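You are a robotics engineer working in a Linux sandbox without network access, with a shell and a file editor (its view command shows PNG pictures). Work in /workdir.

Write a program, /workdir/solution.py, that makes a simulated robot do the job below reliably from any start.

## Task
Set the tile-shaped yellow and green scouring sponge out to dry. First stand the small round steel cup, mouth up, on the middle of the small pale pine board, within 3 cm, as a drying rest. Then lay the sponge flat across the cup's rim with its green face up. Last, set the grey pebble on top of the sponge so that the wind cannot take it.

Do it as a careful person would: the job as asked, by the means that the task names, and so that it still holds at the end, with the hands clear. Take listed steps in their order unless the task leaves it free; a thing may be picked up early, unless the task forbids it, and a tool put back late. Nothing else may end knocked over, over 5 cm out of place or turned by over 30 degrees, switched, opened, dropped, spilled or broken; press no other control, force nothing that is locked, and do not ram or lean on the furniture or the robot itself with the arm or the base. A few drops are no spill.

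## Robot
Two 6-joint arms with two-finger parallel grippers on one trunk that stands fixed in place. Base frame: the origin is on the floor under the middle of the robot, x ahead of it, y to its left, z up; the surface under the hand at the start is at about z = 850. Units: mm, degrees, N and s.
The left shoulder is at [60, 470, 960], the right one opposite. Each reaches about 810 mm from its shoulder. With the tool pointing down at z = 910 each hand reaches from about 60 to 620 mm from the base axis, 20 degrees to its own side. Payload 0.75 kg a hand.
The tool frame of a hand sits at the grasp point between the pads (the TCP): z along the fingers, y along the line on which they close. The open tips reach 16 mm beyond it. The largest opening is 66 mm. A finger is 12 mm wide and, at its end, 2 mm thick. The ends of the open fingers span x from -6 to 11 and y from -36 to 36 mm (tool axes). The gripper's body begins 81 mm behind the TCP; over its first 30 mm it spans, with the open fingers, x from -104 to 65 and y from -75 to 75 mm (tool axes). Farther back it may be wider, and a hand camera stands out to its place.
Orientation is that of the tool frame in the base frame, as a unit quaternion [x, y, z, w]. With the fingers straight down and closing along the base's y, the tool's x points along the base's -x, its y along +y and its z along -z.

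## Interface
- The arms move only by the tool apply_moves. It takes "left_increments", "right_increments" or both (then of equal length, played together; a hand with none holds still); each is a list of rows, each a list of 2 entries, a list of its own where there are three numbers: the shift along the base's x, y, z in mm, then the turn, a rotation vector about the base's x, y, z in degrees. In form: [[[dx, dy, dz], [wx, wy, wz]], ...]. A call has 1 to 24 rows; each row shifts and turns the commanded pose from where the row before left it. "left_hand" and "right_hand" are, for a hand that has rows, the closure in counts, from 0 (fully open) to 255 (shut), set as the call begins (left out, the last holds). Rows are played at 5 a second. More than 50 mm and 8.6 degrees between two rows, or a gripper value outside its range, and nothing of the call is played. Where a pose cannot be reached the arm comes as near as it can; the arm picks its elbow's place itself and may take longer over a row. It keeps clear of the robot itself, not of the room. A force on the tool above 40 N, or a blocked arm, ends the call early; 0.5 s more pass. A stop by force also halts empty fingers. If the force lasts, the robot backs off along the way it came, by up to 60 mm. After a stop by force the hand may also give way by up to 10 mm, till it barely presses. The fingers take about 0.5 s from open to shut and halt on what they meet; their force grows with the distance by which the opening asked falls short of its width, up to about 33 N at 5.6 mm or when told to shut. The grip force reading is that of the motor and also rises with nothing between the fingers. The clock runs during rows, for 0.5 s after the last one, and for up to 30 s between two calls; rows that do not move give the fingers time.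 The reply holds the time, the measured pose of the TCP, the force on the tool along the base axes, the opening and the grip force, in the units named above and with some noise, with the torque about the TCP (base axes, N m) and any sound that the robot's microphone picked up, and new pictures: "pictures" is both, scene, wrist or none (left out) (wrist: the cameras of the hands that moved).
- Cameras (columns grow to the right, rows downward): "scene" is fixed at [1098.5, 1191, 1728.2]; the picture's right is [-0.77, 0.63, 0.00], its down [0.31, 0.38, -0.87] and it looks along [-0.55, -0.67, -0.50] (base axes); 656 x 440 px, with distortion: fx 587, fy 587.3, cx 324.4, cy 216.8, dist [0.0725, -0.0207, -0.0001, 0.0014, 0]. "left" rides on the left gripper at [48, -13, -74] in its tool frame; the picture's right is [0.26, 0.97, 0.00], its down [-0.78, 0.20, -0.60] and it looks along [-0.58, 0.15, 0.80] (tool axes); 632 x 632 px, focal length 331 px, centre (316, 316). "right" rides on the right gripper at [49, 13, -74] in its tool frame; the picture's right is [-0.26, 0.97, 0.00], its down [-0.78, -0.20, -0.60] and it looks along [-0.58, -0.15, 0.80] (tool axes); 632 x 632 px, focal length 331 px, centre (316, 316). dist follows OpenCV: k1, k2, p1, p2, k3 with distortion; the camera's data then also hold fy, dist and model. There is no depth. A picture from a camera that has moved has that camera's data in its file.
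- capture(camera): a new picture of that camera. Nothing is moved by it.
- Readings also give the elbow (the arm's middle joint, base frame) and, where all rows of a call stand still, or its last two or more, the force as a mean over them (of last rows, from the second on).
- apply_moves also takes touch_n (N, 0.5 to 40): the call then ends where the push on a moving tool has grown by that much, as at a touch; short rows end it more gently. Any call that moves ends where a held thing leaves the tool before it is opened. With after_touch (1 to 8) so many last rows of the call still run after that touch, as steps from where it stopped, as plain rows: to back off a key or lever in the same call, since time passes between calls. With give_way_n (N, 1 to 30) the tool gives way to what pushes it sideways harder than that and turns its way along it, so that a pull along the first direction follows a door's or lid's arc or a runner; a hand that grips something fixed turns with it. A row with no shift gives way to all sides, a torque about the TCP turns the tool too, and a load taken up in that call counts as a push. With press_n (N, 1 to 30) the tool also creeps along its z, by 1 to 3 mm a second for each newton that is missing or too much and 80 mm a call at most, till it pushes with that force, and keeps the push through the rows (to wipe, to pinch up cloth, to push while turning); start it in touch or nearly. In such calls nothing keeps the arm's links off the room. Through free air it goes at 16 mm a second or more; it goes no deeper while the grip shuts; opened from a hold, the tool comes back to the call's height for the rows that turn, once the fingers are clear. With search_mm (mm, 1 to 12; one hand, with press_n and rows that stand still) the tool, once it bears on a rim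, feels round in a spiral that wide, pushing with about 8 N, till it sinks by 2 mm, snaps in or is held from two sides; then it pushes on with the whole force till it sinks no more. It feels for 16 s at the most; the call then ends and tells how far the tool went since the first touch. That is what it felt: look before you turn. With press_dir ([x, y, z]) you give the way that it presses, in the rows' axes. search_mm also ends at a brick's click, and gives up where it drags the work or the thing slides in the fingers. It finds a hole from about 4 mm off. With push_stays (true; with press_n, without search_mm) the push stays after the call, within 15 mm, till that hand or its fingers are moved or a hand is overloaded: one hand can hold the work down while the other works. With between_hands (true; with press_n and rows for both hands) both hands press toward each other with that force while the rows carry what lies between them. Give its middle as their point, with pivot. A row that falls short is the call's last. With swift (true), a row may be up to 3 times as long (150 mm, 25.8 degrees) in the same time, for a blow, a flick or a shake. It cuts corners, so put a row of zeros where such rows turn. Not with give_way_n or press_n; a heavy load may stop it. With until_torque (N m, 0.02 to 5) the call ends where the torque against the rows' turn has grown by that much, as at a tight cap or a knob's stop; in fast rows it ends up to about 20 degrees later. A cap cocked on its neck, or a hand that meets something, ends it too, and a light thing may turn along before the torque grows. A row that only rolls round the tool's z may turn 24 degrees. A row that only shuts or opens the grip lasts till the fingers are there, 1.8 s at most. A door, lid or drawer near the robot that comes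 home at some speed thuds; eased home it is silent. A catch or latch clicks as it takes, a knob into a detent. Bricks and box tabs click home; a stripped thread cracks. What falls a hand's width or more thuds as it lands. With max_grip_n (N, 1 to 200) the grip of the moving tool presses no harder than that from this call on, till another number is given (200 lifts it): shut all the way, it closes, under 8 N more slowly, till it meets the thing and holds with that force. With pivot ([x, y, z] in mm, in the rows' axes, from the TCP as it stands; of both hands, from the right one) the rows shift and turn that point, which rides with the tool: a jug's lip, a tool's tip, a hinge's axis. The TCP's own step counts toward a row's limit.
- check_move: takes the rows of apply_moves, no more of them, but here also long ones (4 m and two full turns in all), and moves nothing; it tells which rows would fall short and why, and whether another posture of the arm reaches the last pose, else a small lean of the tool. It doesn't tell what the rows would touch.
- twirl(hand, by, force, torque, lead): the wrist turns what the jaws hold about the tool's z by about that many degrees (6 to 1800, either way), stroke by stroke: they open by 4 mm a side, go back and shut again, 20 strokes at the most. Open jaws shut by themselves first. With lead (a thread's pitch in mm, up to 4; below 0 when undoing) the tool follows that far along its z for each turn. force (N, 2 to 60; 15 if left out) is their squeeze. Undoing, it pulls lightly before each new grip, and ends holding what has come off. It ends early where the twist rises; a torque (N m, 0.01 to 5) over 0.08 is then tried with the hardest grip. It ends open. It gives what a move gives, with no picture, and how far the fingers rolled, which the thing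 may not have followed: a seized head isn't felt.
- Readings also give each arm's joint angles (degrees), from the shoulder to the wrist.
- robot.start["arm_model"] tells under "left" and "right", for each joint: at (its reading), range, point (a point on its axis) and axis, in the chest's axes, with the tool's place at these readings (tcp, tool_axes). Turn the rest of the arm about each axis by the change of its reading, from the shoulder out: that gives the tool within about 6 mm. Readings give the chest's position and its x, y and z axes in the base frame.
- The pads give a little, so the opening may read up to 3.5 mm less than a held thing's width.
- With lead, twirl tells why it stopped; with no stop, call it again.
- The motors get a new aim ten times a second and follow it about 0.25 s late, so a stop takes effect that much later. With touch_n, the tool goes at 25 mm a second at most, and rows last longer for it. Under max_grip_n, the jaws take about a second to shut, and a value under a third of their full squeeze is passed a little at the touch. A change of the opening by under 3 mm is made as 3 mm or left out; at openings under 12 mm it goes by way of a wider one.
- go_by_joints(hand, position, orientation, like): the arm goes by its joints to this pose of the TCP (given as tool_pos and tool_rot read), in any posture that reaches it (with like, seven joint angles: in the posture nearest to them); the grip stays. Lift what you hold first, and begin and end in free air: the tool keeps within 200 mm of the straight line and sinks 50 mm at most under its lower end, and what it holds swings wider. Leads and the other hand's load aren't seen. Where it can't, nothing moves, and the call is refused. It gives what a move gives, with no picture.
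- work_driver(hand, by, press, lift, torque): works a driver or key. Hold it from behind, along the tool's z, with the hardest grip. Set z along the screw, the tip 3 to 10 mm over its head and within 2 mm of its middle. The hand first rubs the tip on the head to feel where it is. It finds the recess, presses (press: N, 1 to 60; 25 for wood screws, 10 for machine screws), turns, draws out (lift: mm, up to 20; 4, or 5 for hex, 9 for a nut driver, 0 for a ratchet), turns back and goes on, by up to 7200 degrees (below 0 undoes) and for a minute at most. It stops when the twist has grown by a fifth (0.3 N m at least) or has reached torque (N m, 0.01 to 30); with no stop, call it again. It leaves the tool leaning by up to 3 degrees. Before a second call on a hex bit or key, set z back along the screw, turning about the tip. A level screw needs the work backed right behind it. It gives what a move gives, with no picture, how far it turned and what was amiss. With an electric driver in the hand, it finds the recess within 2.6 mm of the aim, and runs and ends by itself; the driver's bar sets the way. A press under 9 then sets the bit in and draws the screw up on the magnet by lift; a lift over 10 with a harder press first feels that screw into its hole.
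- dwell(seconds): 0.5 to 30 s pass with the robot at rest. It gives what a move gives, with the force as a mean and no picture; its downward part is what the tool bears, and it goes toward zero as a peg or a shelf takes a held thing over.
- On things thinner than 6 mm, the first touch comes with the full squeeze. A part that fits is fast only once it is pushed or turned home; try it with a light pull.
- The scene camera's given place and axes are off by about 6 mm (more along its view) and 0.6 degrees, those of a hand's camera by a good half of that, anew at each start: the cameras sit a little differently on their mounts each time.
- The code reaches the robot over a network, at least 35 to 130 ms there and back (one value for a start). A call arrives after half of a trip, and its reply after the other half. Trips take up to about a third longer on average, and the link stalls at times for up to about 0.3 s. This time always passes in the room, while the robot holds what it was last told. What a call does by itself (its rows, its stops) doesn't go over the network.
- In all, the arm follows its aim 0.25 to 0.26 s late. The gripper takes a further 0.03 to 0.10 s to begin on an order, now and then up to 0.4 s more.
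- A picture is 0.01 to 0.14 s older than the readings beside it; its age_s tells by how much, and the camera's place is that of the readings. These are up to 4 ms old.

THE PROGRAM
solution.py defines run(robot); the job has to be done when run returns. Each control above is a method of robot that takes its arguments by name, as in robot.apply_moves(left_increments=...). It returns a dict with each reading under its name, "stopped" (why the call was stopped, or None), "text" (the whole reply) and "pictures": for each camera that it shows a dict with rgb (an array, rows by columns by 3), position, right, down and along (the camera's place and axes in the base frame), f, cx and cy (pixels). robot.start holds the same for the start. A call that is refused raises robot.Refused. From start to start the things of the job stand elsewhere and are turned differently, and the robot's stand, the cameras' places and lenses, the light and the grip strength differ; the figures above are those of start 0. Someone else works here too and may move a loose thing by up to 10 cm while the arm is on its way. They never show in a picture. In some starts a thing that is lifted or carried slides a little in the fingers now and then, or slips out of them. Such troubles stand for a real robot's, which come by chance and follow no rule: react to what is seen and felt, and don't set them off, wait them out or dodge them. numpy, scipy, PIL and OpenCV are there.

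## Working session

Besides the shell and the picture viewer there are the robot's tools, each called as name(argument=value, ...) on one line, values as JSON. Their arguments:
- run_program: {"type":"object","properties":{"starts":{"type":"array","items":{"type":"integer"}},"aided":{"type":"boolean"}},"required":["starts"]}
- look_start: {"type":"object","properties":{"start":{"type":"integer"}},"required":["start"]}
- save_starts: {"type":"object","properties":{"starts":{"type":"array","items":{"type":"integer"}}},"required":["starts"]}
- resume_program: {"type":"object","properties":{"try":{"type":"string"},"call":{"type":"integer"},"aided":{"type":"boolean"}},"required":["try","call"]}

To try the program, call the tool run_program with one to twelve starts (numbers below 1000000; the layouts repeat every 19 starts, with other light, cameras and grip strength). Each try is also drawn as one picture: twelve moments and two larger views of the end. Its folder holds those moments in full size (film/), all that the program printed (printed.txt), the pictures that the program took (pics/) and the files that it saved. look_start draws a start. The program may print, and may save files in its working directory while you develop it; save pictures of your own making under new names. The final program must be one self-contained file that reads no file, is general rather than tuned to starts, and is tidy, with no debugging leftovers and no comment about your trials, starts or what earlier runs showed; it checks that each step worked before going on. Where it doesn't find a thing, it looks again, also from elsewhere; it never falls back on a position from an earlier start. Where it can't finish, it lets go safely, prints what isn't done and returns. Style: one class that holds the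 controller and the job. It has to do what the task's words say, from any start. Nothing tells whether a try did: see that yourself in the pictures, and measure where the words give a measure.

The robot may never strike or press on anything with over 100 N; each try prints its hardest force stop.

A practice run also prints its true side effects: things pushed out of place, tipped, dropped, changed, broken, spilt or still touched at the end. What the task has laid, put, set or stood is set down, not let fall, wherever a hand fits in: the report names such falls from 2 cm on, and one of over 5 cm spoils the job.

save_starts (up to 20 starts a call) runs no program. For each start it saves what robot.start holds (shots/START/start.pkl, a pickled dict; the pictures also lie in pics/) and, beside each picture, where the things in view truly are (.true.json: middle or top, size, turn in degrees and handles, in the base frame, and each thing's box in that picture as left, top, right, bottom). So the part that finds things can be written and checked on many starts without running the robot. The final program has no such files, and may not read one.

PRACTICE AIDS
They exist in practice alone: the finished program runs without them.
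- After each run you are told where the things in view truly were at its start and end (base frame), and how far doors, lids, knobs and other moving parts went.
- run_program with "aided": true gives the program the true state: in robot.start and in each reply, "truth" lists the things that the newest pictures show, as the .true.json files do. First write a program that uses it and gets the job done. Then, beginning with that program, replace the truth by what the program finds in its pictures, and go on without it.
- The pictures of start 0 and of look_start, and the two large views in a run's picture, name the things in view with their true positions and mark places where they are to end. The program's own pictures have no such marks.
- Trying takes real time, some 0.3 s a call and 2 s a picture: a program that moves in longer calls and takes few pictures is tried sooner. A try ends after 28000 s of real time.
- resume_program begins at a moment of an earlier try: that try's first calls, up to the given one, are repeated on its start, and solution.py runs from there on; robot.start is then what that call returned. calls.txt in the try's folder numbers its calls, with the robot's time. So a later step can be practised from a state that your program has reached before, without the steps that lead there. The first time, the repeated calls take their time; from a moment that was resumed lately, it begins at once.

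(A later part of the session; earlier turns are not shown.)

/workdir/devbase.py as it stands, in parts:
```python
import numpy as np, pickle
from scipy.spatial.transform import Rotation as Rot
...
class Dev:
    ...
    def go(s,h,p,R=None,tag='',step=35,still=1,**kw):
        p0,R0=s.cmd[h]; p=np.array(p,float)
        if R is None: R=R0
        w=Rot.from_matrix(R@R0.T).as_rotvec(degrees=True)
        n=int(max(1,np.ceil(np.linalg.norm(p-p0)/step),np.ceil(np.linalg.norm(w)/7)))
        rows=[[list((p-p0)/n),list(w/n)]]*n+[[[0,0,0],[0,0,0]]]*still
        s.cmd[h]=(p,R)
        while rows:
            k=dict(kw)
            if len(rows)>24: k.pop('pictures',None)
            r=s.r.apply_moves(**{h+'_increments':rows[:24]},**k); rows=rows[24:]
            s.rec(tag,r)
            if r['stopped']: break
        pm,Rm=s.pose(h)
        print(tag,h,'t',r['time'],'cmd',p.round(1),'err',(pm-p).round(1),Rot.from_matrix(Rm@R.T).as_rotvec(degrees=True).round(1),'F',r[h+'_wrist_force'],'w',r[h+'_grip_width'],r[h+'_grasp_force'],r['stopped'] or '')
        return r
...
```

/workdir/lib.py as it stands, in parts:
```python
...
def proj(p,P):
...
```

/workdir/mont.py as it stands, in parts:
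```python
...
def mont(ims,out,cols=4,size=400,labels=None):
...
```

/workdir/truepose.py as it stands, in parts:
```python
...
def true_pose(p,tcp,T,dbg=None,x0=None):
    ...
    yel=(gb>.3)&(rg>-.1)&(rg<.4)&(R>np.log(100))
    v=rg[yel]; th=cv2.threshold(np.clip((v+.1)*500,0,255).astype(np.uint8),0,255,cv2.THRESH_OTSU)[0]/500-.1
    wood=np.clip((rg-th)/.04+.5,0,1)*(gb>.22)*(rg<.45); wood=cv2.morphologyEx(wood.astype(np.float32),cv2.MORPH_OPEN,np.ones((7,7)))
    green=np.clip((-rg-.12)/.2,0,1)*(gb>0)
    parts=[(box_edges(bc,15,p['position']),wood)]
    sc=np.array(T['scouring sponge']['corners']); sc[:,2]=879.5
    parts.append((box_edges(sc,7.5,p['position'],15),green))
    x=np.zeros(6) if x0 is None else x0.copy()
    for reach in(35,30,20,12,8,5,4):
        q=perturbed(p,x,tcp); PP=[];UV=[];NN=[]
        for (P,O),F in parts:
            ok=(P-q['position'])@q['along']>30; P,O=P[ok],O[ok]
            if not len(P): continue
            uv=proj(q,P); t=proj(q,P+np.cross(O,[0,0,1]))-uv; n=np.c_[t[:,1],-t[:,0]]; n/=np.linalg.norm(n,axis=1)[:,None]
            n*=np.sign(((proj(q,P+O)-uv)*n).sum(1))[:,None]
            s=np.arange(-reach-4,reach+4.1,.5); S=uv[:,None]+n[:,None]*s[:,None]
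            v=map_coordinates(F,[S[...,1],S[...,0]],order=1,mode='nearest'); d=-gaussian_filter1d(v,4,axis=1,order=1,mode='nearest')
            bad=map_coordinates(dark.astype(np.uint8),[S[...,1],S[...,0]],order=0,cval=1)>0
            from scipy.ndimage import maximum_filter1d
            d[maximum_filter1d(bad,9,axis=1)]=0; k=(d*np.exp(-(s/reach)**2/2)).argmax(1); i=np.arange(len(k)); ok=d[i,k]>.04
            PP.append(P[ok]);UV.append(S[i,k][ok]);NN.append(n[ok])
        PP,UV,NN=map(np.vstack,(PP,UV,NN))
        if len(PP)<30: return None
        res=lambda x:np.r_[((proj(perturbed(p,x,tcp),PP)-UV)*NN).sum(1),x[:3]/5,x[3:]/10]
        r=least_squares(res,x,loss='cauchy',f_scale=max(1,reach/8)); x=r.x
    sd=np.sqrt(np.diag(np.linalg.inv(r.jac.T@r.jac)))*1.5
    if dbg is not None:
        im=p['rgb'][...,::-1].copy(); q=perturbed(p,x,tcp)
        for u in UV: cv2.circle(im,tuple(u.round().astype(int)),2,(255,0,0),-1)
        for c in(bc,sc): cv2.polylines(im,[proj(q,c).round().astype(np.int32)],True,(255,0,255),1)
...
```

run_program(starts=[2,4,7,9,12,16], aided=true)

```text
start 2: the program ran to its end; ended at 68 s after 39 calls; force stops 0; side effects: none; picture: runs/004_start2/film.png
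truly, at the start (base frame, mm): pastry ring middle [597.0, 109.0, 865.0], turned -150.0 degrees; pine board middle [448.0, -117.0, 857.0], turned -81.0 degrees; scouring sponge middle [340.0, -303.0, 865.0]; cloth weight middle [415.0, 239.0, 867.0], turned 23.0 degrees
truly, at the end (base frame, mm): pastry ring middle [526.0, 107.0, 865.0], turned -147.0 degrees; pine board middle [448.0, -117.0, 857.0], turned -81.0 degrees; scouring sponge middle [340.0, -303.0, 865.0]; cloth weight middle [415.0, 239.0, 867.0], turned 23.0 degrees
.1, -15.5, 3.2] w 65.9 0.0 
pine board|40|130 left t 34.0 cmd [321.2  74.9 987. ] err [-1.6 -0.5 -9.5] [1.6 0.5 0.1] F [7.5, -12.8, 0.7] w 65.9 0.0 
park left t 37.0 cmd [ 330.  450. 1060.] err [-3.5 -1.3  2. ] [ 0.5 -0.5 -0.1] F [-10.4, -0.9, -8.3] w 65.9 0.1 
via right t 39.2 cmd [ 277.9 -271.8 1102. ] err [-0.3 -2.3  3. ] [ 0.8  0.4 -0.5] F [-7.7, -7.8, -8.6] w 65.9 0.0 
pine board|0|220 right t 40.2 cmd [ 277.9 -271.8 1077. ] err [ 0.4 -0.8  4.8] [ 0.5  0.6 -0.4] F [4.4, 2.5, 7.4] w 65.9 0.0 
pine board|20|160 right t 41.6 cmd [ 277.9 -271.8 1017. ] err [ 1.2 -0.7  1.5] [0.3 1.1 0.3] F [9.4, 7.0, 4.8] w 65.9 0.0 
pine board|40|130 right t 43.0 cmd [ 277.9 -271.8  987. ] err [-0.5  0.5  1.8] [0.4 0.9 0.8] F [9.2, 9.3, 3.3] w 65.9 0.0 
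via right t 45.6 cmd [ 332.  -372.5 1020. ] err [-2.9 -0.5  5.9] [ 1.1  1.2 -0. ] F [-10.8, -2.6, -7.0] w 65.9 0.0 
scouring sponge|0|130 right t 46.6 cmd [ 332.  -372.5  995. ] err [-0.4 -0.3  9.1] [ 1.2  0.9 -0.1] F [0.5, 1.5, 6.8] w 65.9 0.1 
scouring sponge|0|55 right t 48.0 cmd [ 338.3 -317.9  920. ] err [ 0.2 -1.1  6.8] [0.9 0.7 0.1] F [1.8, -1.3, 6.0] w 65.9 0.2 
scouring sponge|20|55 right t 49.4 cmd [ 337.1 -327.8  920. ] err [-1.1 -0.4 -0.8] [0.1 2.2 0.3] F [12.7, 4.6, -1.1] w 65.9 0.1 
via right t 50.8 cmd [ 332.  -372.5 1000. ] err [-1.   1.8 -4.5] [0.7 2.5 0.3] F [2.2, 2.0, -9.0] w 65.9 0.1 
scouring sponge|30|110 right t 51.8 cmd [ 332.  -372.5  975. ] err [1.7 0.1 5.9] [0.8 0.6 0.5] F [0.3, 0.1, 6.6] w 65.9 0.1 
scouring sponge|30|55 right t 53.0 cmd [ 336.6 -332.8  920. ] err [ 2.3 -1.5  8.2] [0.7 0.5 0.5] F [1.6, -2.1, 7.1] w 65.9 0.0 
scouring sponge|45|55 right t 54.4 cmd [ 335.4 -342.7  920. ] err [1.4 0.  7.6] [0.5 0.3 0.7] F [0.8, 1.8, 4.3] w 65.9 0.0 
via right t 58.0 cmd [ 300.5 -296.6  960. ] err [-2.4 -3.1  4.8] [ 0.5 -0.6  0.7] F [-4.7, -9.5, -3.7] w 65.9 0.1 
scouring sponge|30|70 right t 58.9 cmd [ 300.5 -296.6  935. ] err [-0.6 -0.8  9.3] [ 0.7 -0.8  0.1] F [0.1, 0.8, 7.6] w 65.9 0.1 
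scouring sponge|30|70 right t 61.0 cmd [ 305.6 -323.5  935. ] err [-0.6  0.3  2.1] [0.2 0.8 0.5] F [10.3, 7.8, 0.8] w 65.9 0.0 
scouring sponge|30|70 right t 63.0 cmd [ 326.9 -340.8  935. ] err [-3.6 -0.2  4.3] [0.7 0.9 0.3] F [-10.5, -0.3, -2.4] w 65.9 0.0 
scouring sponge|0|70 right t 64.8 cmd [ 333.4 -321.9  935. ] err [-2.5 -1.1  5.1] [0.9 0.8 0.2] F [-9.9, -5.9, -2.5] w 65.9 0.2 
scouring sponge|0|70 right t 68.0 cmd [ 320.3 -299.8  935. ] err [ 0.  -1.2  4.5] [ 0.6 -0.3  0.2] F [2.4, -0.5, 1.4] w 65.9 0.0

start 4: the program ran to its end; ended at 69 s after 39 calls; force stops 0; side effects: none; picture: runs/004_start4/film.png
truly, at the start (base frame, mm): pastry ring middle [554.0, 212.0, 865.0], turned 36.0 degrees; pine board middle [465.0, -19.0, 857.0], turned -122.0 degrees; scouring sponge middle [549.0, -333.0, 865.0]; cloth weight middle [439.0, 213.0, 867.0], turned -158.0 degrees
truly, at the end (base frame, mm): pastry ring middle [554.0, 212.0, 865.0], turned 36.0 degrees; pine board middle [465.0, -19.0, 857.0], turned -122.0 degrees; scouring sponge middle [549.0, -333.0, 865.0]; cloth weight middle [381.0, 212.0, 867.0], turned -162.0 degrees
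ard|40|130 left t 34.6 cmd [318.3 158.1 987. ] err [ 0.8  0.7 -5.5] [1.4 0.6 0.5] F [11.4, -11.0, 0.8] w 66.0 0.0 
park left t 37.4 cmd [ 330.  450. 1060.] err [-2.5 -1.3  2.8] [ 0.7 -0.3 -0.2] F [-11.1, -0.6, -8.5] w 66.0 0.1 
via right t 39.6 cmd [ 311.3 -190.1 1102. ] err [ 0.5 -0.9  1. ] [ 0.5  0.6 -0.5] F [-10.0, -12.4, -10.6] w 66.0 0.1 
pine board|0|220 right t 40.7 cmd [ 311.3 -190.1 1077. ] err [0.5 0.3 0.2] [ 0.1  0.8 -0.3] F [7.7, 7.6, 9.1] w 66.0 0.1 
pine board|20|160 right t 42.1 cmd [ 311.3 -190.1 1017. ] err [ 1.3  1.1 -4.2] [-0.5  1.6  0.2] F [9.4, 11.0, 3.9] w 66.0 0.0 
pine board|40|130 right t 43.6 cmd [ 311.3 -190.1  987. ] err [ 1.   0.  -2.7] [-0.6  1.1  0.5] F [8.4, 9.7, 2.3] w 66.0 0.0 
via right t 47.9 cmd [ 516.1 -271.2 1020. ] err [-3.4 -0.5 -0.9] [-0.9  0.   0.4] F [-23.1, -8.3, -9.0] w 66.0 0.0 
scouring sponge|0|130 right t 48.9 cmd [ 516.1 -271.2  995. ] err [-1.   0.2  5.6] [-0.7 -0.5  0.4] F [4.5, 3.0, 6.9] w 66.0 0.0 
scouring sponge|0|55 right t 50.4 cmd [ 542.  -319.8  920. ] err [-1.4 -0.1  2.6] [-0.4 -0.4  0.1] F [5.0, 2.3, 5.6] w 66.0 0.1 
scouring sponge|20|55 right t 51.8 cmd [ 537.3 -310.9  920. ] err [-1.1 -0.9 -6.3] [-0.4  0.5  0.3] F [12.2, 4.8, 1.1] w 66.0 0.0 
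via right t 53.2 cmd [ 516.1 -271.2 1000. ] err [ -1.7  -2.3 -19.9] [-1.6  1.9  0.5] F [-1.7, -3.2, -8.7] w 66.0 0.0 
scouring sponge|30|110 right t 54.4 cmd [ 516.1 -271.2  975. ] err [ -1.7  -1.8 -10.8] [-1.   0.9  0.2] F [15.0, 9.1, 2.6] w 66.0 0.1 
scouring sponge|30|55 right t 55.6 cmd [ 534.9 -306.5  920. ] err [-0.5  0.7  3. ] [-0.1 -0.3  0.6] F [4.2, 4.3, 5.4] w 66.0 0.1 
scouring sponge|45|55 right t 57.0 cmd [ 530.2 -297.7  920. ] err [ 0.5 -0.9  4.1] [ 0.2 -0.5  0.7] F [3.7, 0.7, 4.4] w 66.0 0.1 
via right t 59.1 cmd [ 512.6 -316.5  960. ] err [-1.2  1.2 -9. ] [-0.8  0.9  0.3] F [15.4, 9.8, -0.5] w 66.0 0.1 
scouring sponge|30|70 right t 60.1 cmd [ 512.6 -316.5  935. ] err [-1.6  1.3  4.6] [ 0.2 -0.5  0.5] F [3.6, 2.5, 6.2] w 66.0 0.0 
scouring sponge|30|70 right t 62.1 cmd [ 510.5 -343.8  935. ] err [-1.4  0.5 -9.6] [0.3 1.6 0.7] F [16.2, 6.5, -1.3] w 66.0 0.1 
scouring sponge|30|70 right t 64.2 cmd [ 526.4 -366.   935. ] err [-3.9  0.4 -0.4] [0.6 1.  0.4] F [-16.9, 0.7, -2.1] w 66.0 0.1 
scouring sponge|0|70 right t 66.0 cmd [ 537.7 -349.5  935. ] err [-2.5 -2.2 -0.5] [0.8 1.4 0. ] F [-20.1, -6.0, -4.6] w 66.0 0.0 
scouring sponge|0|70 right t 69.2 cmd [ 530.8 -324.8  935. ] err [-1.4 -1.4 -5.3] [0.  0.6 0.1] F [14.2, 4.7, 3.0] w 66.0 0.1

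start 7: the program ran to its end; ended at 65 s after 39 calls; force stops 0; side effects: none; picture: runs/004_start7/film.png
truly, at the start (base frame, mm): pastry ring middle [541.0, 185.0, 865.0], turned -172.0 degrees; pine board middle [447.0, -107.0, 857.0], turned 79.0 degrees; scouring sponge middle [375.0, -289.0, 865.0]; cloth weight middle [351.0, 132.0, 867.0], turned 75.0 degrees
truly, at the end (base frame, mm): pastry ring middle [490.0, 144.0, 865.0], turned -169.0 degrees; pine board middle [447.0, -107.0, 857.0], turned 79.0 degrees; scouring sponge middle [375.0, -289.0, 865.0]; cloth weight middle [351.0, 132.0, 867.0], turned 75.0 degrees
board|40|130 left t 33.3 cmd [318.9  84.  987. ] err [  2.1   1.  -10.1] [1.8 0.5 0.6] F [10.2, -12.5, -0.5] w 66.0 0.0 
park left t 36.2 cmd [ 330.  450. 1060.] err [0.1 0.1 2. ] [ 0.3 -0.3 -0.3] F [-9.9, 0.1, -7.9] w 66.0 0.0 
via right t 38.4 cmd [ 279.2 -264.3 1102. ] err [ 0.8 -2.5  1.9] [ 0.7  0.4 -0.6] F [-8.6, -9.2, -11.7] w 66.0 0.0 
pine board|0|220 right t 39.4 cmd [ 279.2 -264.3 1077. ] err [ 0.9 -1.2  2.6] [ 0.5  0.6 -0.5] F [6.5, 5.0, 7.9] w 66.0 0.0 
pine board|20|160 right t 40.7 cmd [ 279.2 -264.3 1017. ] err [-0.3 -2.5 -0.1] [-0.   1.1 -0.1] F [9.4, 7.0, 5.2] w 66.0 0.1 
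pine board|40|130 right t 42.1 cmd [ 279.2 -264.3  987. ] err [-1.7 -0.9  0.1] [0.  1.  0.3] F [8.5, 8.3, 2.1] w 66.0 0.0 
via right t 44.9 cmd [ 306.  -277.1 1020. ] err [-3.2 -2.8  1.6] [ 0.1 -0.4  0.4] F [-9.6, -6.9, -6.4] w 66.0 0.0 
scouring sponge|0|130 right t 45.8 cmd [ 306.  -277.1  995. ] err [-1.1 -2.   6.8] [ 0.4 -0.8  0.1] F [1.0, 2.6, 7.7] w 66.0 0.2 
scouring sponge|0|55 right t 47.2 cmd [ 360.2 -286.5  920. ] err [-1.4 -0.4  4.6] [ 0.4 -0.7  0.1] F [1.7, 2.3, 7.5] w 66.0 0.0 
scouring sponge|20|55 right t 48.5 cmd [ 350.4 -284.8  920. ] err [-2.  -2.  -3.2] [-0.3  0.6 -0.1] F [11.4, 9.3, -0.3] w 66.0 0.1 
via right t 49.9 cmd [ 306.  -277.1 1000. ] err [-2.2 -2.9 -4.8] [-1.1  0.7  0.4] F [1.9, -1.5, -10.1] w 66.0 0.1 
scouring sponge|30|110 right t 50.9 cmd [ 306.  -277.1  975. ] err [-1.6 -1.4  8. ] [ 0.5 -0.7  0.3] F [1.3, 0.3, 7.2] w 66.0 0.0 
scouring sponge|30|55 right t 52.0 cmd [ 345.4 -283.9  920. ] err [-1.3  0.1  5.9] [ 0.4 -0.5  0.5] F [-0.6, 3.8, 6.8] w 66.0 0.0 
scouring sponge|45|55 right t 53.4 cmd [ 335.6 -282.2  920. ] err [-0.5 -0.6  6.1] [ 0.9 -0.4  0.4] F [3.6, 1.8, 5.1] w 66.0 0.1 
via right t 54.8 cmd [ 335.6 -282.   960. ] err [-3.5 -2.4 -7.5] [-0.8  0.3  0.5] F [-0.2, -0.1, -9.9] w 66.0 0.0 
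scouring sponge|30|70 right t 55.7 cmd [ 335.6 -282.   935. ] err [-1.2 -0.   6.1] [ 0.8 -0.8  0.4] F [-0.1, 2.9, 6.5] w 66.0 0.0 
scouring sponge|30|70 right t 57.7 cmd [ 340.3 -308.9  935. ] err [-2.2 -0.7 -0.5] [0.3 1.1 0.7] F [11.5, 8.5, -0.3] w 66.0 0.0 
scouring sponge|30|70 right t 59.7 cmd [ 361.2 -326.6  935. ] err [-5.3 -1.2  1.8] [0.5 0.9 0.4] F [-12.7, -0.3, -3.4] w 66.0 0.1 
scouring sponge|0|70 right t 61.7 cmd [ 368.1 -307.8  935. ] err [-3.  -3.2  2. ] [ 0.5  1.1 -0.2] F [-11.8, -6.9, -3.4] w 66.0 0.2 
scouring sponge|0|70 right t 64.9 cmd [ 355.3 -285.5  935. ] err [-1.7 -1.2  0.9] [ 0.2  0.1 -0.1] F [5.3, 1.5, 1.4] w 66.0 0.0

start 9: the program ran to its end; ended at 65 s after 39 calls; force stops 0; side effects: none; picture: runs/004_start9/film.png
truly, at the start (base frame, mm): pastry ring middle [644.0, 195.0, 865.0], turned -111.0 degrees; pine board middle [406.0, 18.0, 857.0], turned 101.0 degrees; scouring sponge middle [580.0, -268.0, 865.0]; cloth weight middle [384.0, 239.0, 867.0], turned -72.0 degrees
truly, at the end (base frame, mm): pastry ring middle [640.0, 200.0, 865.0], turned -115.0 degrees; pine board middle [406.0, 18.0, 857.0], turned 101.0 degrees; scouring sponge middle [580.0, -268.0, 865.0]; cloth weight middle [384.0, 239.0, 867.0], turned -72.0 degrees; tomato sauce tub middle [1000.0, -320.0, 924.0], turned 90.0 degrees; tomato sauce tub lid middle [1000.0, -320.0, 996.0], turned 90.0 degrees
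board|40|130 left t 32.8 cmd [266.2 200.6 987. ] err [ 0.   1.1 -0.2] [1.1 0.2 0.4] F [7.9, -9.0, 2.5] w 66.1 0.1 
park left t 35.5 cmd [ 330.  450. 1060.] err [-3.4 -1.9  2.7] [ 0.5 -0.2 -0.1] F [-9.3, 0.2, -8.4] w 66.1 0.0 
via right t 38.0 cmd [ 273.  -169.6 1102. ] err [ 1.9 -3.9  2.3] [ 0.3  0.8 -0.6] F [-7.4, -11.8, -8.9] w 66.1 0.0 
pine board|0|220 right t 39.0 cmd [ 273.  -169.6 1077. ] err [ 2.9 -1.   2.5] [ 0.3  0.8 -0.4] F [6.4, 7.2, 7.3] w 66.1 0.0 
pine board|20|160 right t 40.4 cmd [ 273.  -169.6 1017. ] err [ 1.6  0.2 -2.5] [-0.7  1.4 -0. ] F [7.0, 11.7, 3.9] w 66.1 0.1 
pine board|40|130 right t 41.8 cmd [ 273.  -169.6  987. ] err [-0.9  1.2 -2. ] [-0.5  1.2  0.7] F [6.3, 11.9, 1.8] w 66.1 0.1 
via right t 44.2 cmd [ 515.9 -296.1 1020. ] err [-1.7  2.  -0.9] [1.  0.7 0.4] F [-22.2, -7.2, -8.8] w 66.1 0.0 
scouring sponge|0|130 right t 45.2 cmd [ 515.9 -296.1  995. ] err [-0.3  2.3  1.8] [1.1 0.5 0.2] F [7.7, 2.8, 6.6] w 66.1 0.0 
scouring sponge|0|55 right t 46.6 cmd [ 566.3 -274.   920. ] err [-2.4 -1.7 -0.7] [0.8 1.  0. ] F [-22.9, -9.8, -2.9] w 66.1 0.1 
scouring sponge|20|55 right t 48.0 cmd [ 557.1 -278.   920. ] err [ -1.9   0.4 -15.9] [-0.   2.3  0.5] F [19.4, 8.2, -1.1] w 66.1 0.1 
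via right t 49.4 cmd [ 515.9 -296.1 1000. ] err [  1.8   1.9 -10.7] [0.1 1.6 0.6] F [15.6, 7.1, 2.3] w 66.1 0.0 
scouring sponge|30|110 right t 50.3 cmd [ 515.9 -296.1  975. ] err [-0.1  0.2 -0.7] [0.5 0.6 0.7] F [8.3, 4.4, 3.6] w 66.1 0.1 
scouring sponge|30|55 right t 51.5 cmd [ 552.5 -280.   920. ] err [-3.4 -4.5  0.4] [0.5 0.7 0.4] F [-14.9, -6.3, 0.8] w 66.1 0.0 
scouring sponge|45|55 right t 52.9 cmd [ 543.4 -284.   920. ] err [ -2.2   0.8 -11.9] [0.2 1.9 0.8] F [15.9, 6.4, -3.8] w 66.1 0.1 
via right t 55.1 cmd [ 542.1 -255.1  960. ] err [-2.7 -2.6  0. ] [-0.1 -0.3  0.9] F [-15.1, -10.7, -3.4] w 66.1 0.0 
scouring sponge|30|70 right t 56.1 cmd [ 542.1 -255.1  935. ] err [-0.7 -0.7  5.2] [ 0.4 -0.6  0.5] F [3.2, 2.2, 6.0] w 66.1 0.1 
scouring sponge|30|70 right t 58.1 cmd [ 542.7 -282.5  935. ] err [ -1.1   0.5 -13.3] [0.2 1.7 0.6] F [14.4, 7.5, -3.8] w 66.1 0.0 
scouring sponge|30|70 right t 60.1 cmd [ 560.7 -303.1  935. ] err [-3.7  0.1 -0.2] [0.7 1.4 0.5] F [-17.8, -1.8, -1.9] w 66.1 0.0 
scouring sponge|0|70 right t 61.9 cmd [ 570.4 -285.5  935. ] err [-2.4 -2.2 -0.9] [0.8 1.5 0.1] F [-26.1, -10.0, -6.3] w 66.1 0.1 
scouring sponge|0|70 right t 65.1 cmd [ 561.1 -261.6  935. ] err [ -0.9  -1.6 -11.4] [0.  0.8 0.2] F [11.3, 3.0, 0.4] w 66.1 0.0

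start 12: the program ran to its end; ended at 66 s after 39 calls; force stops 0; side effects: none; picture: runs/004_start12/film.png
truly, at the start (base frame, mm): pastry ring middle [494.0, 161.0, 865.0], turned 138.0 degrees; pine board middle [598.0, -107.0, 857.0], turned -98.0 degrees; scouring sponge middle [595.0, -288.0, 865.0]; cloth weight middle [391.0, 250.0, 867.0], turned -156.0 degrees
truly, at the end (base frame, mm): pastry ring middle [415.0, 107.0, 865.0], turned 140.0 degrees; pine board middle [598.0, -107.0, 857.0], turned -98.0 degrees; scouring sponge middle [595.0, -288.0, 865.0]; cloth weight middle [391.0, 250.0, 867.0], turned -156.0 degrees
1.2 987. ] err [ -0.   -0.1 -15.8] [ 1.1  2.2 -0.5] F [12.4, -13.5, -0.2] w 65.9 0.0 
park left t 37.3 cmd [ 330.  450. 1060.] err [ 1.3 -1.6  2.2] [-0.9  1.  -0.2] F [1.9, -1.5, -7.2] w 65.9 0.0 
via right t 39.2 cmd [ 407.3 -235.6 1102. ] err [-0.6 -2.5  0. ] [ 0.6  0.7 -0.4] F [-16.8, -11.3, -11.5] w 65.9 0.1 
pine board|0|220 right t 40.2 cmd [ 407.3 -235.6 1077. ] err [ 1.6 -0.6 -2.5] [ 0.5  1.1 -0.3] F [11.8, 7.2, 9.0] w 65.9 0.0 
pine board|20|160 right t 41.6 cmd [ 407.3 -235.6 1017. ] err [ 0.9  0.  -4. ] [-0.1  1.7  0.4] F [14.8, 9.8, 4.3] w 65.9 0.1 
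pine board|40|130 right t 43.0 cmd [ 407.3 -235.6  987. ] err [-1.   0.  -5.8] [-0.2  1.6  0.9] F [13.0, 10.2, 1.5] w 65.9 0.1 
via right t 45.9 cmd [ 530.7 -260.2 1020. ] err [-2.6  0.9 -1. ] [ 0.1 -0.2  0.5] F [-26.7, -11.2, -11.6] w 65.9 0.1 
scouring sponge|0|130 right t 46.9 cmd [ 530.7 -260.2  995. ] err [-0.5  1.8  1.5] [-0.1 -0.3  0.5] F [8.7, 5.3, 7.8] w 65.9 0.1 
scouring sponge|0|55 right t 48.3 cmd [ 581.2 -282.1  920. ] err [-3.8 -1.3  0.1] [-0.2  0.3  0.2] F [-26.2, -8.8, -2.7] w 65.9 0.0 
scouring sponge|20|55 right t 49.6 cmd [ 572.1 -278.1  920. ] err [ -2.6  -2.9 -18.7] [-0.5  1.7  0.4] F [22.8, 11.2, -1.3] w 65.9 0.1 
via right t 51.0 cmd [ 530.7 -260.2 1000. ] err [  1.3  -4.7 -12.8] [-0.4  1.1  0.6] F [18.0, 10.7, 0.1] w 65.9 0.0 
scouring sponge|30|110 right t 52.0 cmd [ 530.7 -260.2  975. ] err [-2.1 -4.4 -5.3] [-0.1  0.6  0.4] F [11.2, 7.7, 3.8] w 65.9 0.1 
scouring sponge|30|55 right t 53.2 cmd [ 567.5 -276.1  920. ] err [-8.8 -2.2  1.9] [0.2 0.  0.7] F [-7.7, -1.7, 3.3] w 65.9 0.0 
scouring sponge|45|55 right t 54.6 cmd [ 558.3 -272.1  920. ] err [ -3.9  -5.2 -12.5] [-0.8  1.2  0.2] F [14.8, 10.4, -3.2] w 65.9 0.1 
via right t 56.2 cmd [ 557.7 -273.5  960. ] err [ -6.3  -2.7 -16.5] [-1.1  1.4  0.5] F [-4.4, -2.0, -8.4] w 65.9 0.1 
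scouring sponge|30|70 right t 57.2 cmd [ 557.7 -273.5  935. ] err [-2.7 -1.1  4.2] [ 0.2 -0.2  0.4] F [5.4, 3.7, 6.4] w 65.9 0.1 
scouring sponge|30|70 right t 59.2 cmd [ 557.1 -300.9  935. ] err [ -3.1   0.1 -14. ] [0.4 1.8 0.6] F [17.0, 6.2, -1.8] w 65.9 0.0 
scouring sponge|30|70 right t 61.2 cmd [ 574.3 -322.2  935. ] err [-6.3 -2.3 -1.3] [0.7 1.5 0.4] F [-19.3, 0.0, -2.4] w 65.9 0.0 
scouring sponge|0|70 right t 63.2 cmd [ 584.6 -305.1  935. ] err [-2.2 -3.  -0.1] [1.1 1.4 0. ] F [-28.9, -9.5, -6.5] w 65.9 0.0 
scouring sponge|0|70 right t 66.4 cmd [ 576.4 -280.8  935. ] err [ -2.1  -4.3 -13.5] [-0.   1.1  0.2] F [18.2, 6.0, 1.4] w 65.9 0.2

start 16: the program ran to its end; ended at 69 s after 39 calls; force stops 0; side effects: none; picture: runs/004_start16/film.png
truly, at the start (base frame, mm): pastry ring middle [617.0, 218.0, 865.0], turned 111.0 degrees; pine board middle [531.0, -28.0, 857.0], turned 50.0 degrees; scouring sponge middle [491.0, -253.0, 865.0]; cloth weight middle [327.0, 194.0, 867.0], turned -127.0 degrees
truly, at the end (base frame, mm): pastry ring middle [617.0, 218.0, 865.0], turned 111.0 degrees; pine board middle [531.0, -28.0, 857.0], turned 50.0 degrees; scouring sponge middle [491.0, -253.0, 865.0]; cloth weight middle [327.0, 194.0, 867.0], turned -127.0 degrees

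pine board|40|130 left t 35.0 cmd [373.  139.1 987. ] err [-1.1 -0.1 -8.5] [1.5 0.5 0.7] F [10.3, -10.4, 0.5] w 66.0 0.1 
park left t 37.8 cmd [ 330.  450. 1060.] err [-4.7 -2.9  1.6] [ 0.6 -0.1  0.1] F [-8.0, -0.2, -8.1] w 66.0 0.1 
via right t 40.0 cmd [ 363.3 -185.4 1102. ] err [-1.  -1.   4.8] [ 0.6  0.6 -0.5] F [-15.1, -15.0, -13.5] w 66.0 0.1 
pine board|0|220 right t 40.9 cmd [ 363.3 -185.4 1077. ] err [ 1.   0.8 -0.1] [ 0.2  1.2 -0.1] F [11.4, 10.8, 9.2] w 66.0 0.0 
pine board|20|160 right t 42.3 cmd [ 363.3 -185.4 1017. ] err [ 1.3 -0.2 -4.2] [-0.6  1.7  0.1] F [13.5, 11.8, 3.9] w 66.0 0.0 
pine board|40|130 right t 43.7 cmd [ 363.3 -185.4  987. ] err [ 0.3 -1.2 -4.4] [-0.7  1.7  0.7] F [12.0, 12.4, 0.0] w 66.0 0.1 
via right t 46.4 cmd [ 502.1 -322.1 1020. ] err [-2.1 -0.3  1.4] [ 0.6  2.1 -0.2] F [-22.3, -6.6, -8.8] w 66.0 0.0 
scouring sponge|0|130 right t 47.4 cmd [ 502.1 -322.1  995. ] err [-1.  -1.7  3.7] [ 0.2  1.6 -0.1] F [8.4, 2.1, 7.7] w 66.0 0.1 
scouring sponge|0|55 right t 48.8 cmd [ 493.4 -267.8  920. ] err [-0.3 -2.3  8.7] [0.3 1.2 0. ] F [3.5, 1.9, 7.6] w 66.0 0.1 
scouring sponge|20|55 right t 50.1 cmd [ 495.  -277.7  920. ] err [-1.  -1.5 -7.6] [-0.4  2.8  0.5] F [15.3, 5.2, -1.2] w 66.0 0.0 
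via right t 51.5 cmd [ 502.1 -322.1 1000. ] err [ -0.7  -1.3 -14.9] [-0.2  3.8  0.6] F [-1.2, 1.4, -9.6] w 66.0 0.1 
scouring sponge|30|110 right t 52.4 cmd [ 502.1 -322.1  975. ] err [ 0.9 -1.5 -3.3] [0.  2.3 0.8] F [15.6, 0.8, 4.3] w 66.0 0.0 
scouring sponge|30|55 right t 53.6 cmd [ 495.8 -282.6  920. ] err [ 0.  -2.8  7.2] [0.3 0.9 0.5] F [3.6, 0.1, 5.7] w 66.0 0.1 
scouring sponge|45|55 right t 55.0 cmd [ 497.4 -292.5  920. ] err [-0.1 -1.2  7.1] [0.1 0.8 0.5] F [3.9, 1.1, 4.4] w 66.0 0.0 
via right t 59.2 cmd [ 452.1 -243.8  960. ] err [-4.5 -3.4  5.3] [0.1 0.  0.6] F [-11.0, -12.2, -2.6] w 66.0 0.1 
scouring sponge|30|70 right t 60.1 cmd [ 452.1 -243.8  935. ] err [-1.   0.2 10.4] [ 0.3 -0.6  0.3] F [2.6, 1.7, 5.6] w 66.0 0.0 
scouring sponge|30|70 right t 62.1 cmd [ 455.3 -271.   935. ] err [-2.4  1.1 -6. ] [0.1 1.8 0.6] F [10.1, 6.3, -6.6] w 66.0 0.0 
scouring sponge|30|70 right t 64.0 cmd [ 475.2 -289.7  935. ] err [-5.5 -0.5  4.7] [0.6 1.1 0.6] F [-16.2, -3.1, -2.7] w 66.0 0.1 
scouring sponge|0|70 right t 65.8 cmd [ 483.1 -271.4  935. ] err [-4.1 -2.7  6.3] [0.6 1.4 0.2] F [-19.1, -8.7, -4.5] w 66.0 0.1 
scouring sponge|0|70 right t 69.0 cmd [ 471.5 -248.4  935. ] err [-2.  -0.9  0.8] [0.1 0.2 0.2] F [2.3, 1.0, 1.4] w 66.0 0.1
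```

```bash
cd /workdir; sed -i "s/^        print(tag,h,'t'/        print(tag,h,'t'/; s/^import numpy as np, pickle$/import numpy as np, pickle, builtins\ndef print(*a): builtins.print(*a,file=open('log.txt','a'))/" devbase.py
python3 - <<'E'
s=open('/workdir/truepose.py').read()
a=s.index("    yel=(gb"); b=s.index("    green=")
s=s[:a]+'''    def woodmap(q,er):
        m=np.zeros(rg.shape,np.uint8); cv2.fillPoly(m,[proj(q,bc).round().astype(np.int32)],1)
        k=cv2.getStructuringElement(cv2.MORPH_ELLIPSE,(2*er+1,)*2)
        fg=(cv2.erode(m,k)>0)&~dark; bg=(cv2.dilate(m,k)==0)&(cv2.dilate(m,k,iterations=3 if er>15 else 8)>0)&~dark
        I=(np.clip((rg+.2)*100,0,63).astype(int),np.clip((gb+.3)*40,0,63).astype(int))
        from scipy.ndimage import gaussian_filter
        H=[gaussian_filter(np.histogram2d(I[0][z],I[1][z],64,[[0,64]]*2)[0],.8)/max(1,z.sum()) for z in(fg,bg)]
        return (H[0]/(H[0]+H[1]+1e-5))[I]
    wood=None
'''+s[b:]
s=s.replace("        for (P,O),F in parts:\n","        for (P,O),F in parts:\n            if F is None:\n                if ((bc-q['position'])@q['along']).min()<20: continue\n                F=woodmap(q,int(reach*.6)+2)\n")
s=s.replace("ok=d[i,k]>.04","ok=d[i,k]>.03").replace("(35,30,20,12,8,5,4)","(45,35,30,20,20,12,8,5,4)")
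s=s.replace("        PP,UV,NN=map","        if not PP: return None\n        PP,UV,NN=map").replace("[S[...,1],S[...,0]],order=1,mode='nearest')","[S[...,1],S[...,0]],order=1,mode='nearest',output=float)")
open('/workdir/truepose.py','w').write(s)
E
cat > a4.py <<'E'
from truepose import *
import glob,sys
out={}
for d in sorted(glob.glob('runs/004_*')):
    L=pickle.load(open(d+'/log.pkl','rb')); T={o['name']:o for o in L[0][1]['truth']}; print(d); D=[]; x0={'left':None,'right':None}
    for j,(t,r) in enumerate(L[1:]):
        for o in r['truth']: T[o['name']]=o
        for h in('left','right'):
            if h in r['pictures'] and t[:2] in('pi','sc'):
                z=true_pose(r['pictures'][h],np.array(r[h+'_tool_pos']),T,D)
                if z:
                    R=Rot.from_quat(r[h+'_tool_rot']).as_matrix(); out[d,j]=(h,z,r[h+'_joint angles'],R)
                    print(h[0],t[-10:].ljust(10),'rot',z[0][:3],'in tool',R.T@z[0][:3],'pos',z[0][3:],'sd',z[1].max().round(1),z[2],round(z[3],1),np.array(r[h+'_joint angles'])[[0,4,5,6]].round().astype(int))
pickle.dump(out,open('tp.pkl','wb'))
mont(D[:12],'pics/a.png',4,330)
E
python3 a4.py > a4.txt; head -56 a4.txt
```

```text
runs/004_start12
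l oard|0|220 rot [ 1.7 -2.7  0.5] in tool [-3.1 -0.6 -0.6] pos [-12.8   3.5  17.3] sd 4.2 207 0.5 [ 47   1 110   0]
l ard|20|160 rot [ 1.1 -3.4 -0.5] in tool [-2.9 -1.5  1.5] pos [-12.2   7.3   9.1] sd 3.7 179 0.5 [47  1 72 -1]
l ard|40|130 rot [ 1.  -3.7 -0.9] in tool [-2.1 -1.7  2.8] pos [-21.  10.   8.] sd 2.7 186 0.5 [46  2 34 -2]
r oard|0|220 rot [-1.9 -3.1  3.2] in tool [ 3.4 -1.5 -3.2] pos [-6.9 -1.5  1.1] sd 3.0 147 0.8 [33  1 98  0]
r ard|20|160 rot [-1.2 -4.1  4.5] in tool [ 1.7 -2.6 -5.3] pos [ 1.2 -8.1 -8.6] sd 1.4 154 1.0 [33  1 60 -1]
r ard|40|130 rot [-2.7 -4.9  5.8] in tool [ 0.3 -2.4 -7.7] pos [-5.6 -8.8 -7.6] sd 1.6 197 1.5 [33  4 26 -4]
r onge|0|130 rot [ 21.8 -16.8  13.8] in tool [-26.7  -6.9 -13.7] pos [-21.7 -59.1 -28.2] sd 2.5 62 1.5 [24  0 94 47]
r ponge|0|55 rot [-3.1 -2.7  3.1] in tool [ 1.8 -3.7 -3.1] pos [-1.3  0.4 -1.8] sd 1.4 49 0.0 [20  0 88 43]
r onge|20|55 rot [-2.3 -1.8  3.8] in tool [ 0.2 -2.6 -4. ] pos [0.2 1.3 1. ] sd 0.8 51 0.1 [ 26 -16  62  55]
r nge|30|110 rot [-2.  -2.5  3.8] in tool [-1.1 -3.1 -3.7] pos [-0.5  0.3 -0.4] sd 1.9 59 0.5 [ 33 -28  61  66]
r onge|30|55 rot [-2.2 -2.1  4.1] in tool [-1.  -2.7 -4.1] pos [0.1 2.  0.7] sd 0.8 57 0.5 [ 29 -29  53  66]
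r onge|45|55 rot [-2.9 -1.2  3.7] in tool [-1.  -2.3 -4.1] pos [1.  5.7 2.2] sd 0.6 54 0.0 [ 34 -54  48  91]
r onge|30|70 rot [-2.2 -2.3  3.9] in tool [-0.9 -2.9 -4. ] pos [-0.2  1.7  0.4] sd 1.0 56 0.4 [ 30 -28  54  64]
r onge|30|70 rot [-1.4 -2.   3.6] in tool [ 0.1 -1.4 -4.1] pos [-1.4  1.   1.4] sd 0.9 100 0.6 [18  2 37 -2]
r onge|30|70 rot [-6.5 -5.3 -0.1] in tool [ 7.   2.9 -3.8] pos [-5.   7.5 -5.3] sd 0.6 131 1.5 [  7  29  56 -65]
r ponge|0|70 rot [-1.1 -1.7  2.9] in tool [ 2.   0.2 -2.9] pos [ 1.4 -0.4 -0.7] sd 0.5 127 0.6 [ 17   1  91 -42]
r ponge|0|70 rot [-2.7 -2.8  3.1] in tool [ 1.5 -3.6 -3.1] pos [-1.1  0.1 -2. ] sd 1.5 52 0.0 [20  0 88 41]
runs/004_start16
l oard|0|220 rot [ 6.1 -4.   1.4] in tool [-7.   1.7 -1.6] pos [-24.6 -10.   17.8] sd 3.4 122 0.6 [ 47  -1 101   0]
l ard|20|160 rot [ 0.  -4.1 -4.2] in tool [-1.5 -2.9  4.9] pos [  1.1  16.6 -18.5] sd 3.5 116 0.6 [47 -1 62  1]
l ard|40|130 rot [ 2.  -4.1 -3.6] in tool [-1.1 -1.4  5.5] pos [-17.2  12.4  -8.5] sd 2.0 129 0.6 [47 -3 27  3]
r oard|0|220 rot [ 0.3 -1.9  4.3] in tool [ 1.1 -1.5 -4.3] pos [ -3.1  -6.2 -14.3] sd 2.3 182 1.0 [43  1 98  0]
r ard|20|160 rot [-0.3 -0.3  3.3] in tool [-0.6  0.  -3.3] pos [ 5.5 -1.  -4.8] sd 0.9 151 0.4 [43  1 61 -1]
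r ard|40|130 rot [-0.9 -4.1  5.5] in tool [-0.7 -2.3 -6.4] pos [ 10.9  -3.3 -17.9] sd 2.4 116 0.9 [42  4 27 -4]
r onge|0|130 rot [1.1 2.2 2. ] in tool [-2.  -1.4 -2.1] pos [-0.8  2.1 -5.6] sd 1.5 171 0.9 [ 18   1  89 -81]
r ponge|0|55 rot [0.9 1.7 2.8] in tool [-1.5 -1.1 -2.8] pos [-1.1  4.1 -6. ] sd 0.5 142 0.6 [ 24   1  77 -75]
r onge|20|55 rot [ 1.3 -0.2  3.9] in tool [-1.  -1.  -3.8] pos [-2.3  7.7 -3.3] sd 0.3 153 0.5 [ 15  21  72 -91]
r nge|30|110 rot [ 1.9 -0.2  2.9] in tool [-1.1 -1.7 -2.8] pos [-2.4  7.9 -3.2] sd 1.0 143 0.8 [  6  30  83 -99]
r onge|30|55 rot [ 1.6 -0.1  2.9] in tool [-1.1 -1.5 -2.7] pos [-1.9  8.4 -1.2] sd 0.4 138 0.5 [  11   32   73 -100]
r onge|45|55 rot [ 1.8 -0.   0.8] in tool [-0.4 -1.7 -0.8] pos [-0.7  7.9  2.2] sd 0.6 169 1.0 [   5   46   76 -111]
r onge|30|70 rot [-2.4  0.5  1.6] in tool [ 1.2 -0.1 -2.6] pos [10.  -6.5 -3.3] sd 0.8 60 0.0 [ 40 -32  50  71]
r onge|30|70 rot [-1.2 -0.6  3.1] in tool [-0.3  0.1 -3.3] pos [ 8.8  1.9 -6. ] sd 0.5 86 0.1 [26  2 32 -2]
r onge|30|70 rot [ 0.4 -1.4  3.6] in tool [-0.8 -0.8 -3.7] pos [ 2.6  8.7 -3.5] sd 0.5 150 0.5 [ 13  32  51 -72]
r ponge|0|70 rot [0.6 0.5 3.2] in tool [-0.7 -0.3 -3.2] pos [ 1.7  3.9 -5.9] sd 0.5 157 0.5 [ 25   1  77 -43]
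r ponge|0|70 rot [-0.3 -0.5  3.2] in tool [ 0.2 -0.5 -3.2] pos [ 5.  -3.9 -6.5] sd 0.9 51 0.0 [28  0 76 41]
runs/004_start2
l oard|0|220 rot [-2.7  1.8  1.6] in tool [ 3.  -1.2 -1.5] pos [-18.3  21.8   4.6] sd 11.8 109 0.4 [ 57  -1 104   0]
l ard|20|160 rot [-4.4  2.9  1.5] in tool [ 4.1 -2.  -3. ] pos [-0.7 27.  -8.1] sd 3.9 116 0.5 [57 -1 62  1]
l ard|40|130 rot [-3.9  3.2  1.8] in tool [ 2.7 -1.4 -4.5] pos [ 3.  36.4 -5.7] sd 2.2 149 0.7 [57 -2 28  2]
r oard|0|220 rot [ 1.1 -6.5  2. ] in tool [ 3.5 -5.6 -2. ] pos [ 0.6  1.4 -1.6] sd 1.5 169 0.5 [42  1 93  0]
r ard|20|160 rot [ 0.8 -6.7  2.9] in tool [ 2.7 -5.4 -4.1] pos [-0.1  3.6  2.8] sd 0.7 185 0.5 [41  2 61 -2]
r ard|40|130 rot [-3.1 -6.6  1.2] in tool [ 4.4 -2.7 -5.3] pos [-34.1  11.   29.2] sd 1.2 175 1.0 [41  4 31 -4]
r onge|0|130 rot [-1.2 -6.   2.8] in tool [ 6.1  0.6 -2.9] pos [ 2.6  1.  -2.5] sd 1.1 170 0.5 [ 19   1  78 -65]
r ponge|0|55 rot [-0.  -5.7  3.7] in tool [ 5.6 -0.6 -3.8] pos [ 2.8  5.2 -0.2] sd 0.4 135 0.5 [ 28   1  63 -56]
r onge|20|55 rot [-4.2 -0.2  3.7] in tool [-0.6  4.2 -3.5] pos [ 4.4 -0.5 -0.4] sd 0.6 124 0.8 [ 15  24  55 -82]
r nge|30|110 rot [-3.7 -5.6  1.3] in tool [ 4.5  3.1 -4.1] pos [-4.7 -3.8 -9.8] sd 0.8 138 0.5 [ -1  33  69 -97]
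r onge|30|55 rot [-5.6  0.9  3. ] in tool [-1.8  5.7 -2.4] pos [ 2.3 -2.8 -4. ] sd 0.7 111 0.9 [  7  37  56 -98]
r onge|45|55 rot [-5.  -2.8  4.3] in tool [-0.7  4.7 -5.3] pos [ -7.   -4.6 -11.6] sd 0.8 120 0.9 [  -3   54   61 -120]
r onge|30|70 rot [ 1.2 -4.3  6.2] in tool [-4.7 -4.  -4.4] pos [-6.3 17.   4.7] sd 0.7 94 0.3 [ 53 -36  50  83]
r onge|30|70 rot [-10.  -10.5   1.1] in tool [11.7 -3.8 -7.8] pos [-9.8 21.1  9.8] sd 0.7 131 0.7 [30  2 32 -2]
r onge|30|70 rot [-7.2 -7.3 -0.8] in tool [ 8.4  4.5 -3.9] pos [-6.4  0.4 -4. ] sd 0.9 167 1.2 [  8  36  52 -84]
r ponge|0|70 rot [-0.1 -5.9  3.8] in tool [ 5.6 -1.7 -3.8] pos [ 3.2  4.1 -0.6] sd 0.5 172 0.5 [ 28   1  66 -44]
r ponge|0|70 rot [-2.7 -6.6  3.2] in tool [ 1.6 -6.9 -3.3] pos [ 0.2  7.5 -1.6] sd 0.7 66 0.1 [33  0 65 42]
runs/004_start4
l oard|0|220 rot [ 1.2 -1.8  2.6] in tool [-2.1 -0.2 -2.6] pos [-16.3   1.3  17.6] sd 2.3 176 0.5 [51 -1 96  0]
```

```bash
cd /workdir; sed -i "s#glob.glob('runs/004_\*')#glob.glob(sys.argv[1])#; s#mont(D\[:12\],'pics/a.png',4,330)#mont(D[5:17],'pics/a.png',4,400)#" a4.py; python3 a4.py runs/004_start2 >/dev/null
```

```text
(no output)
```

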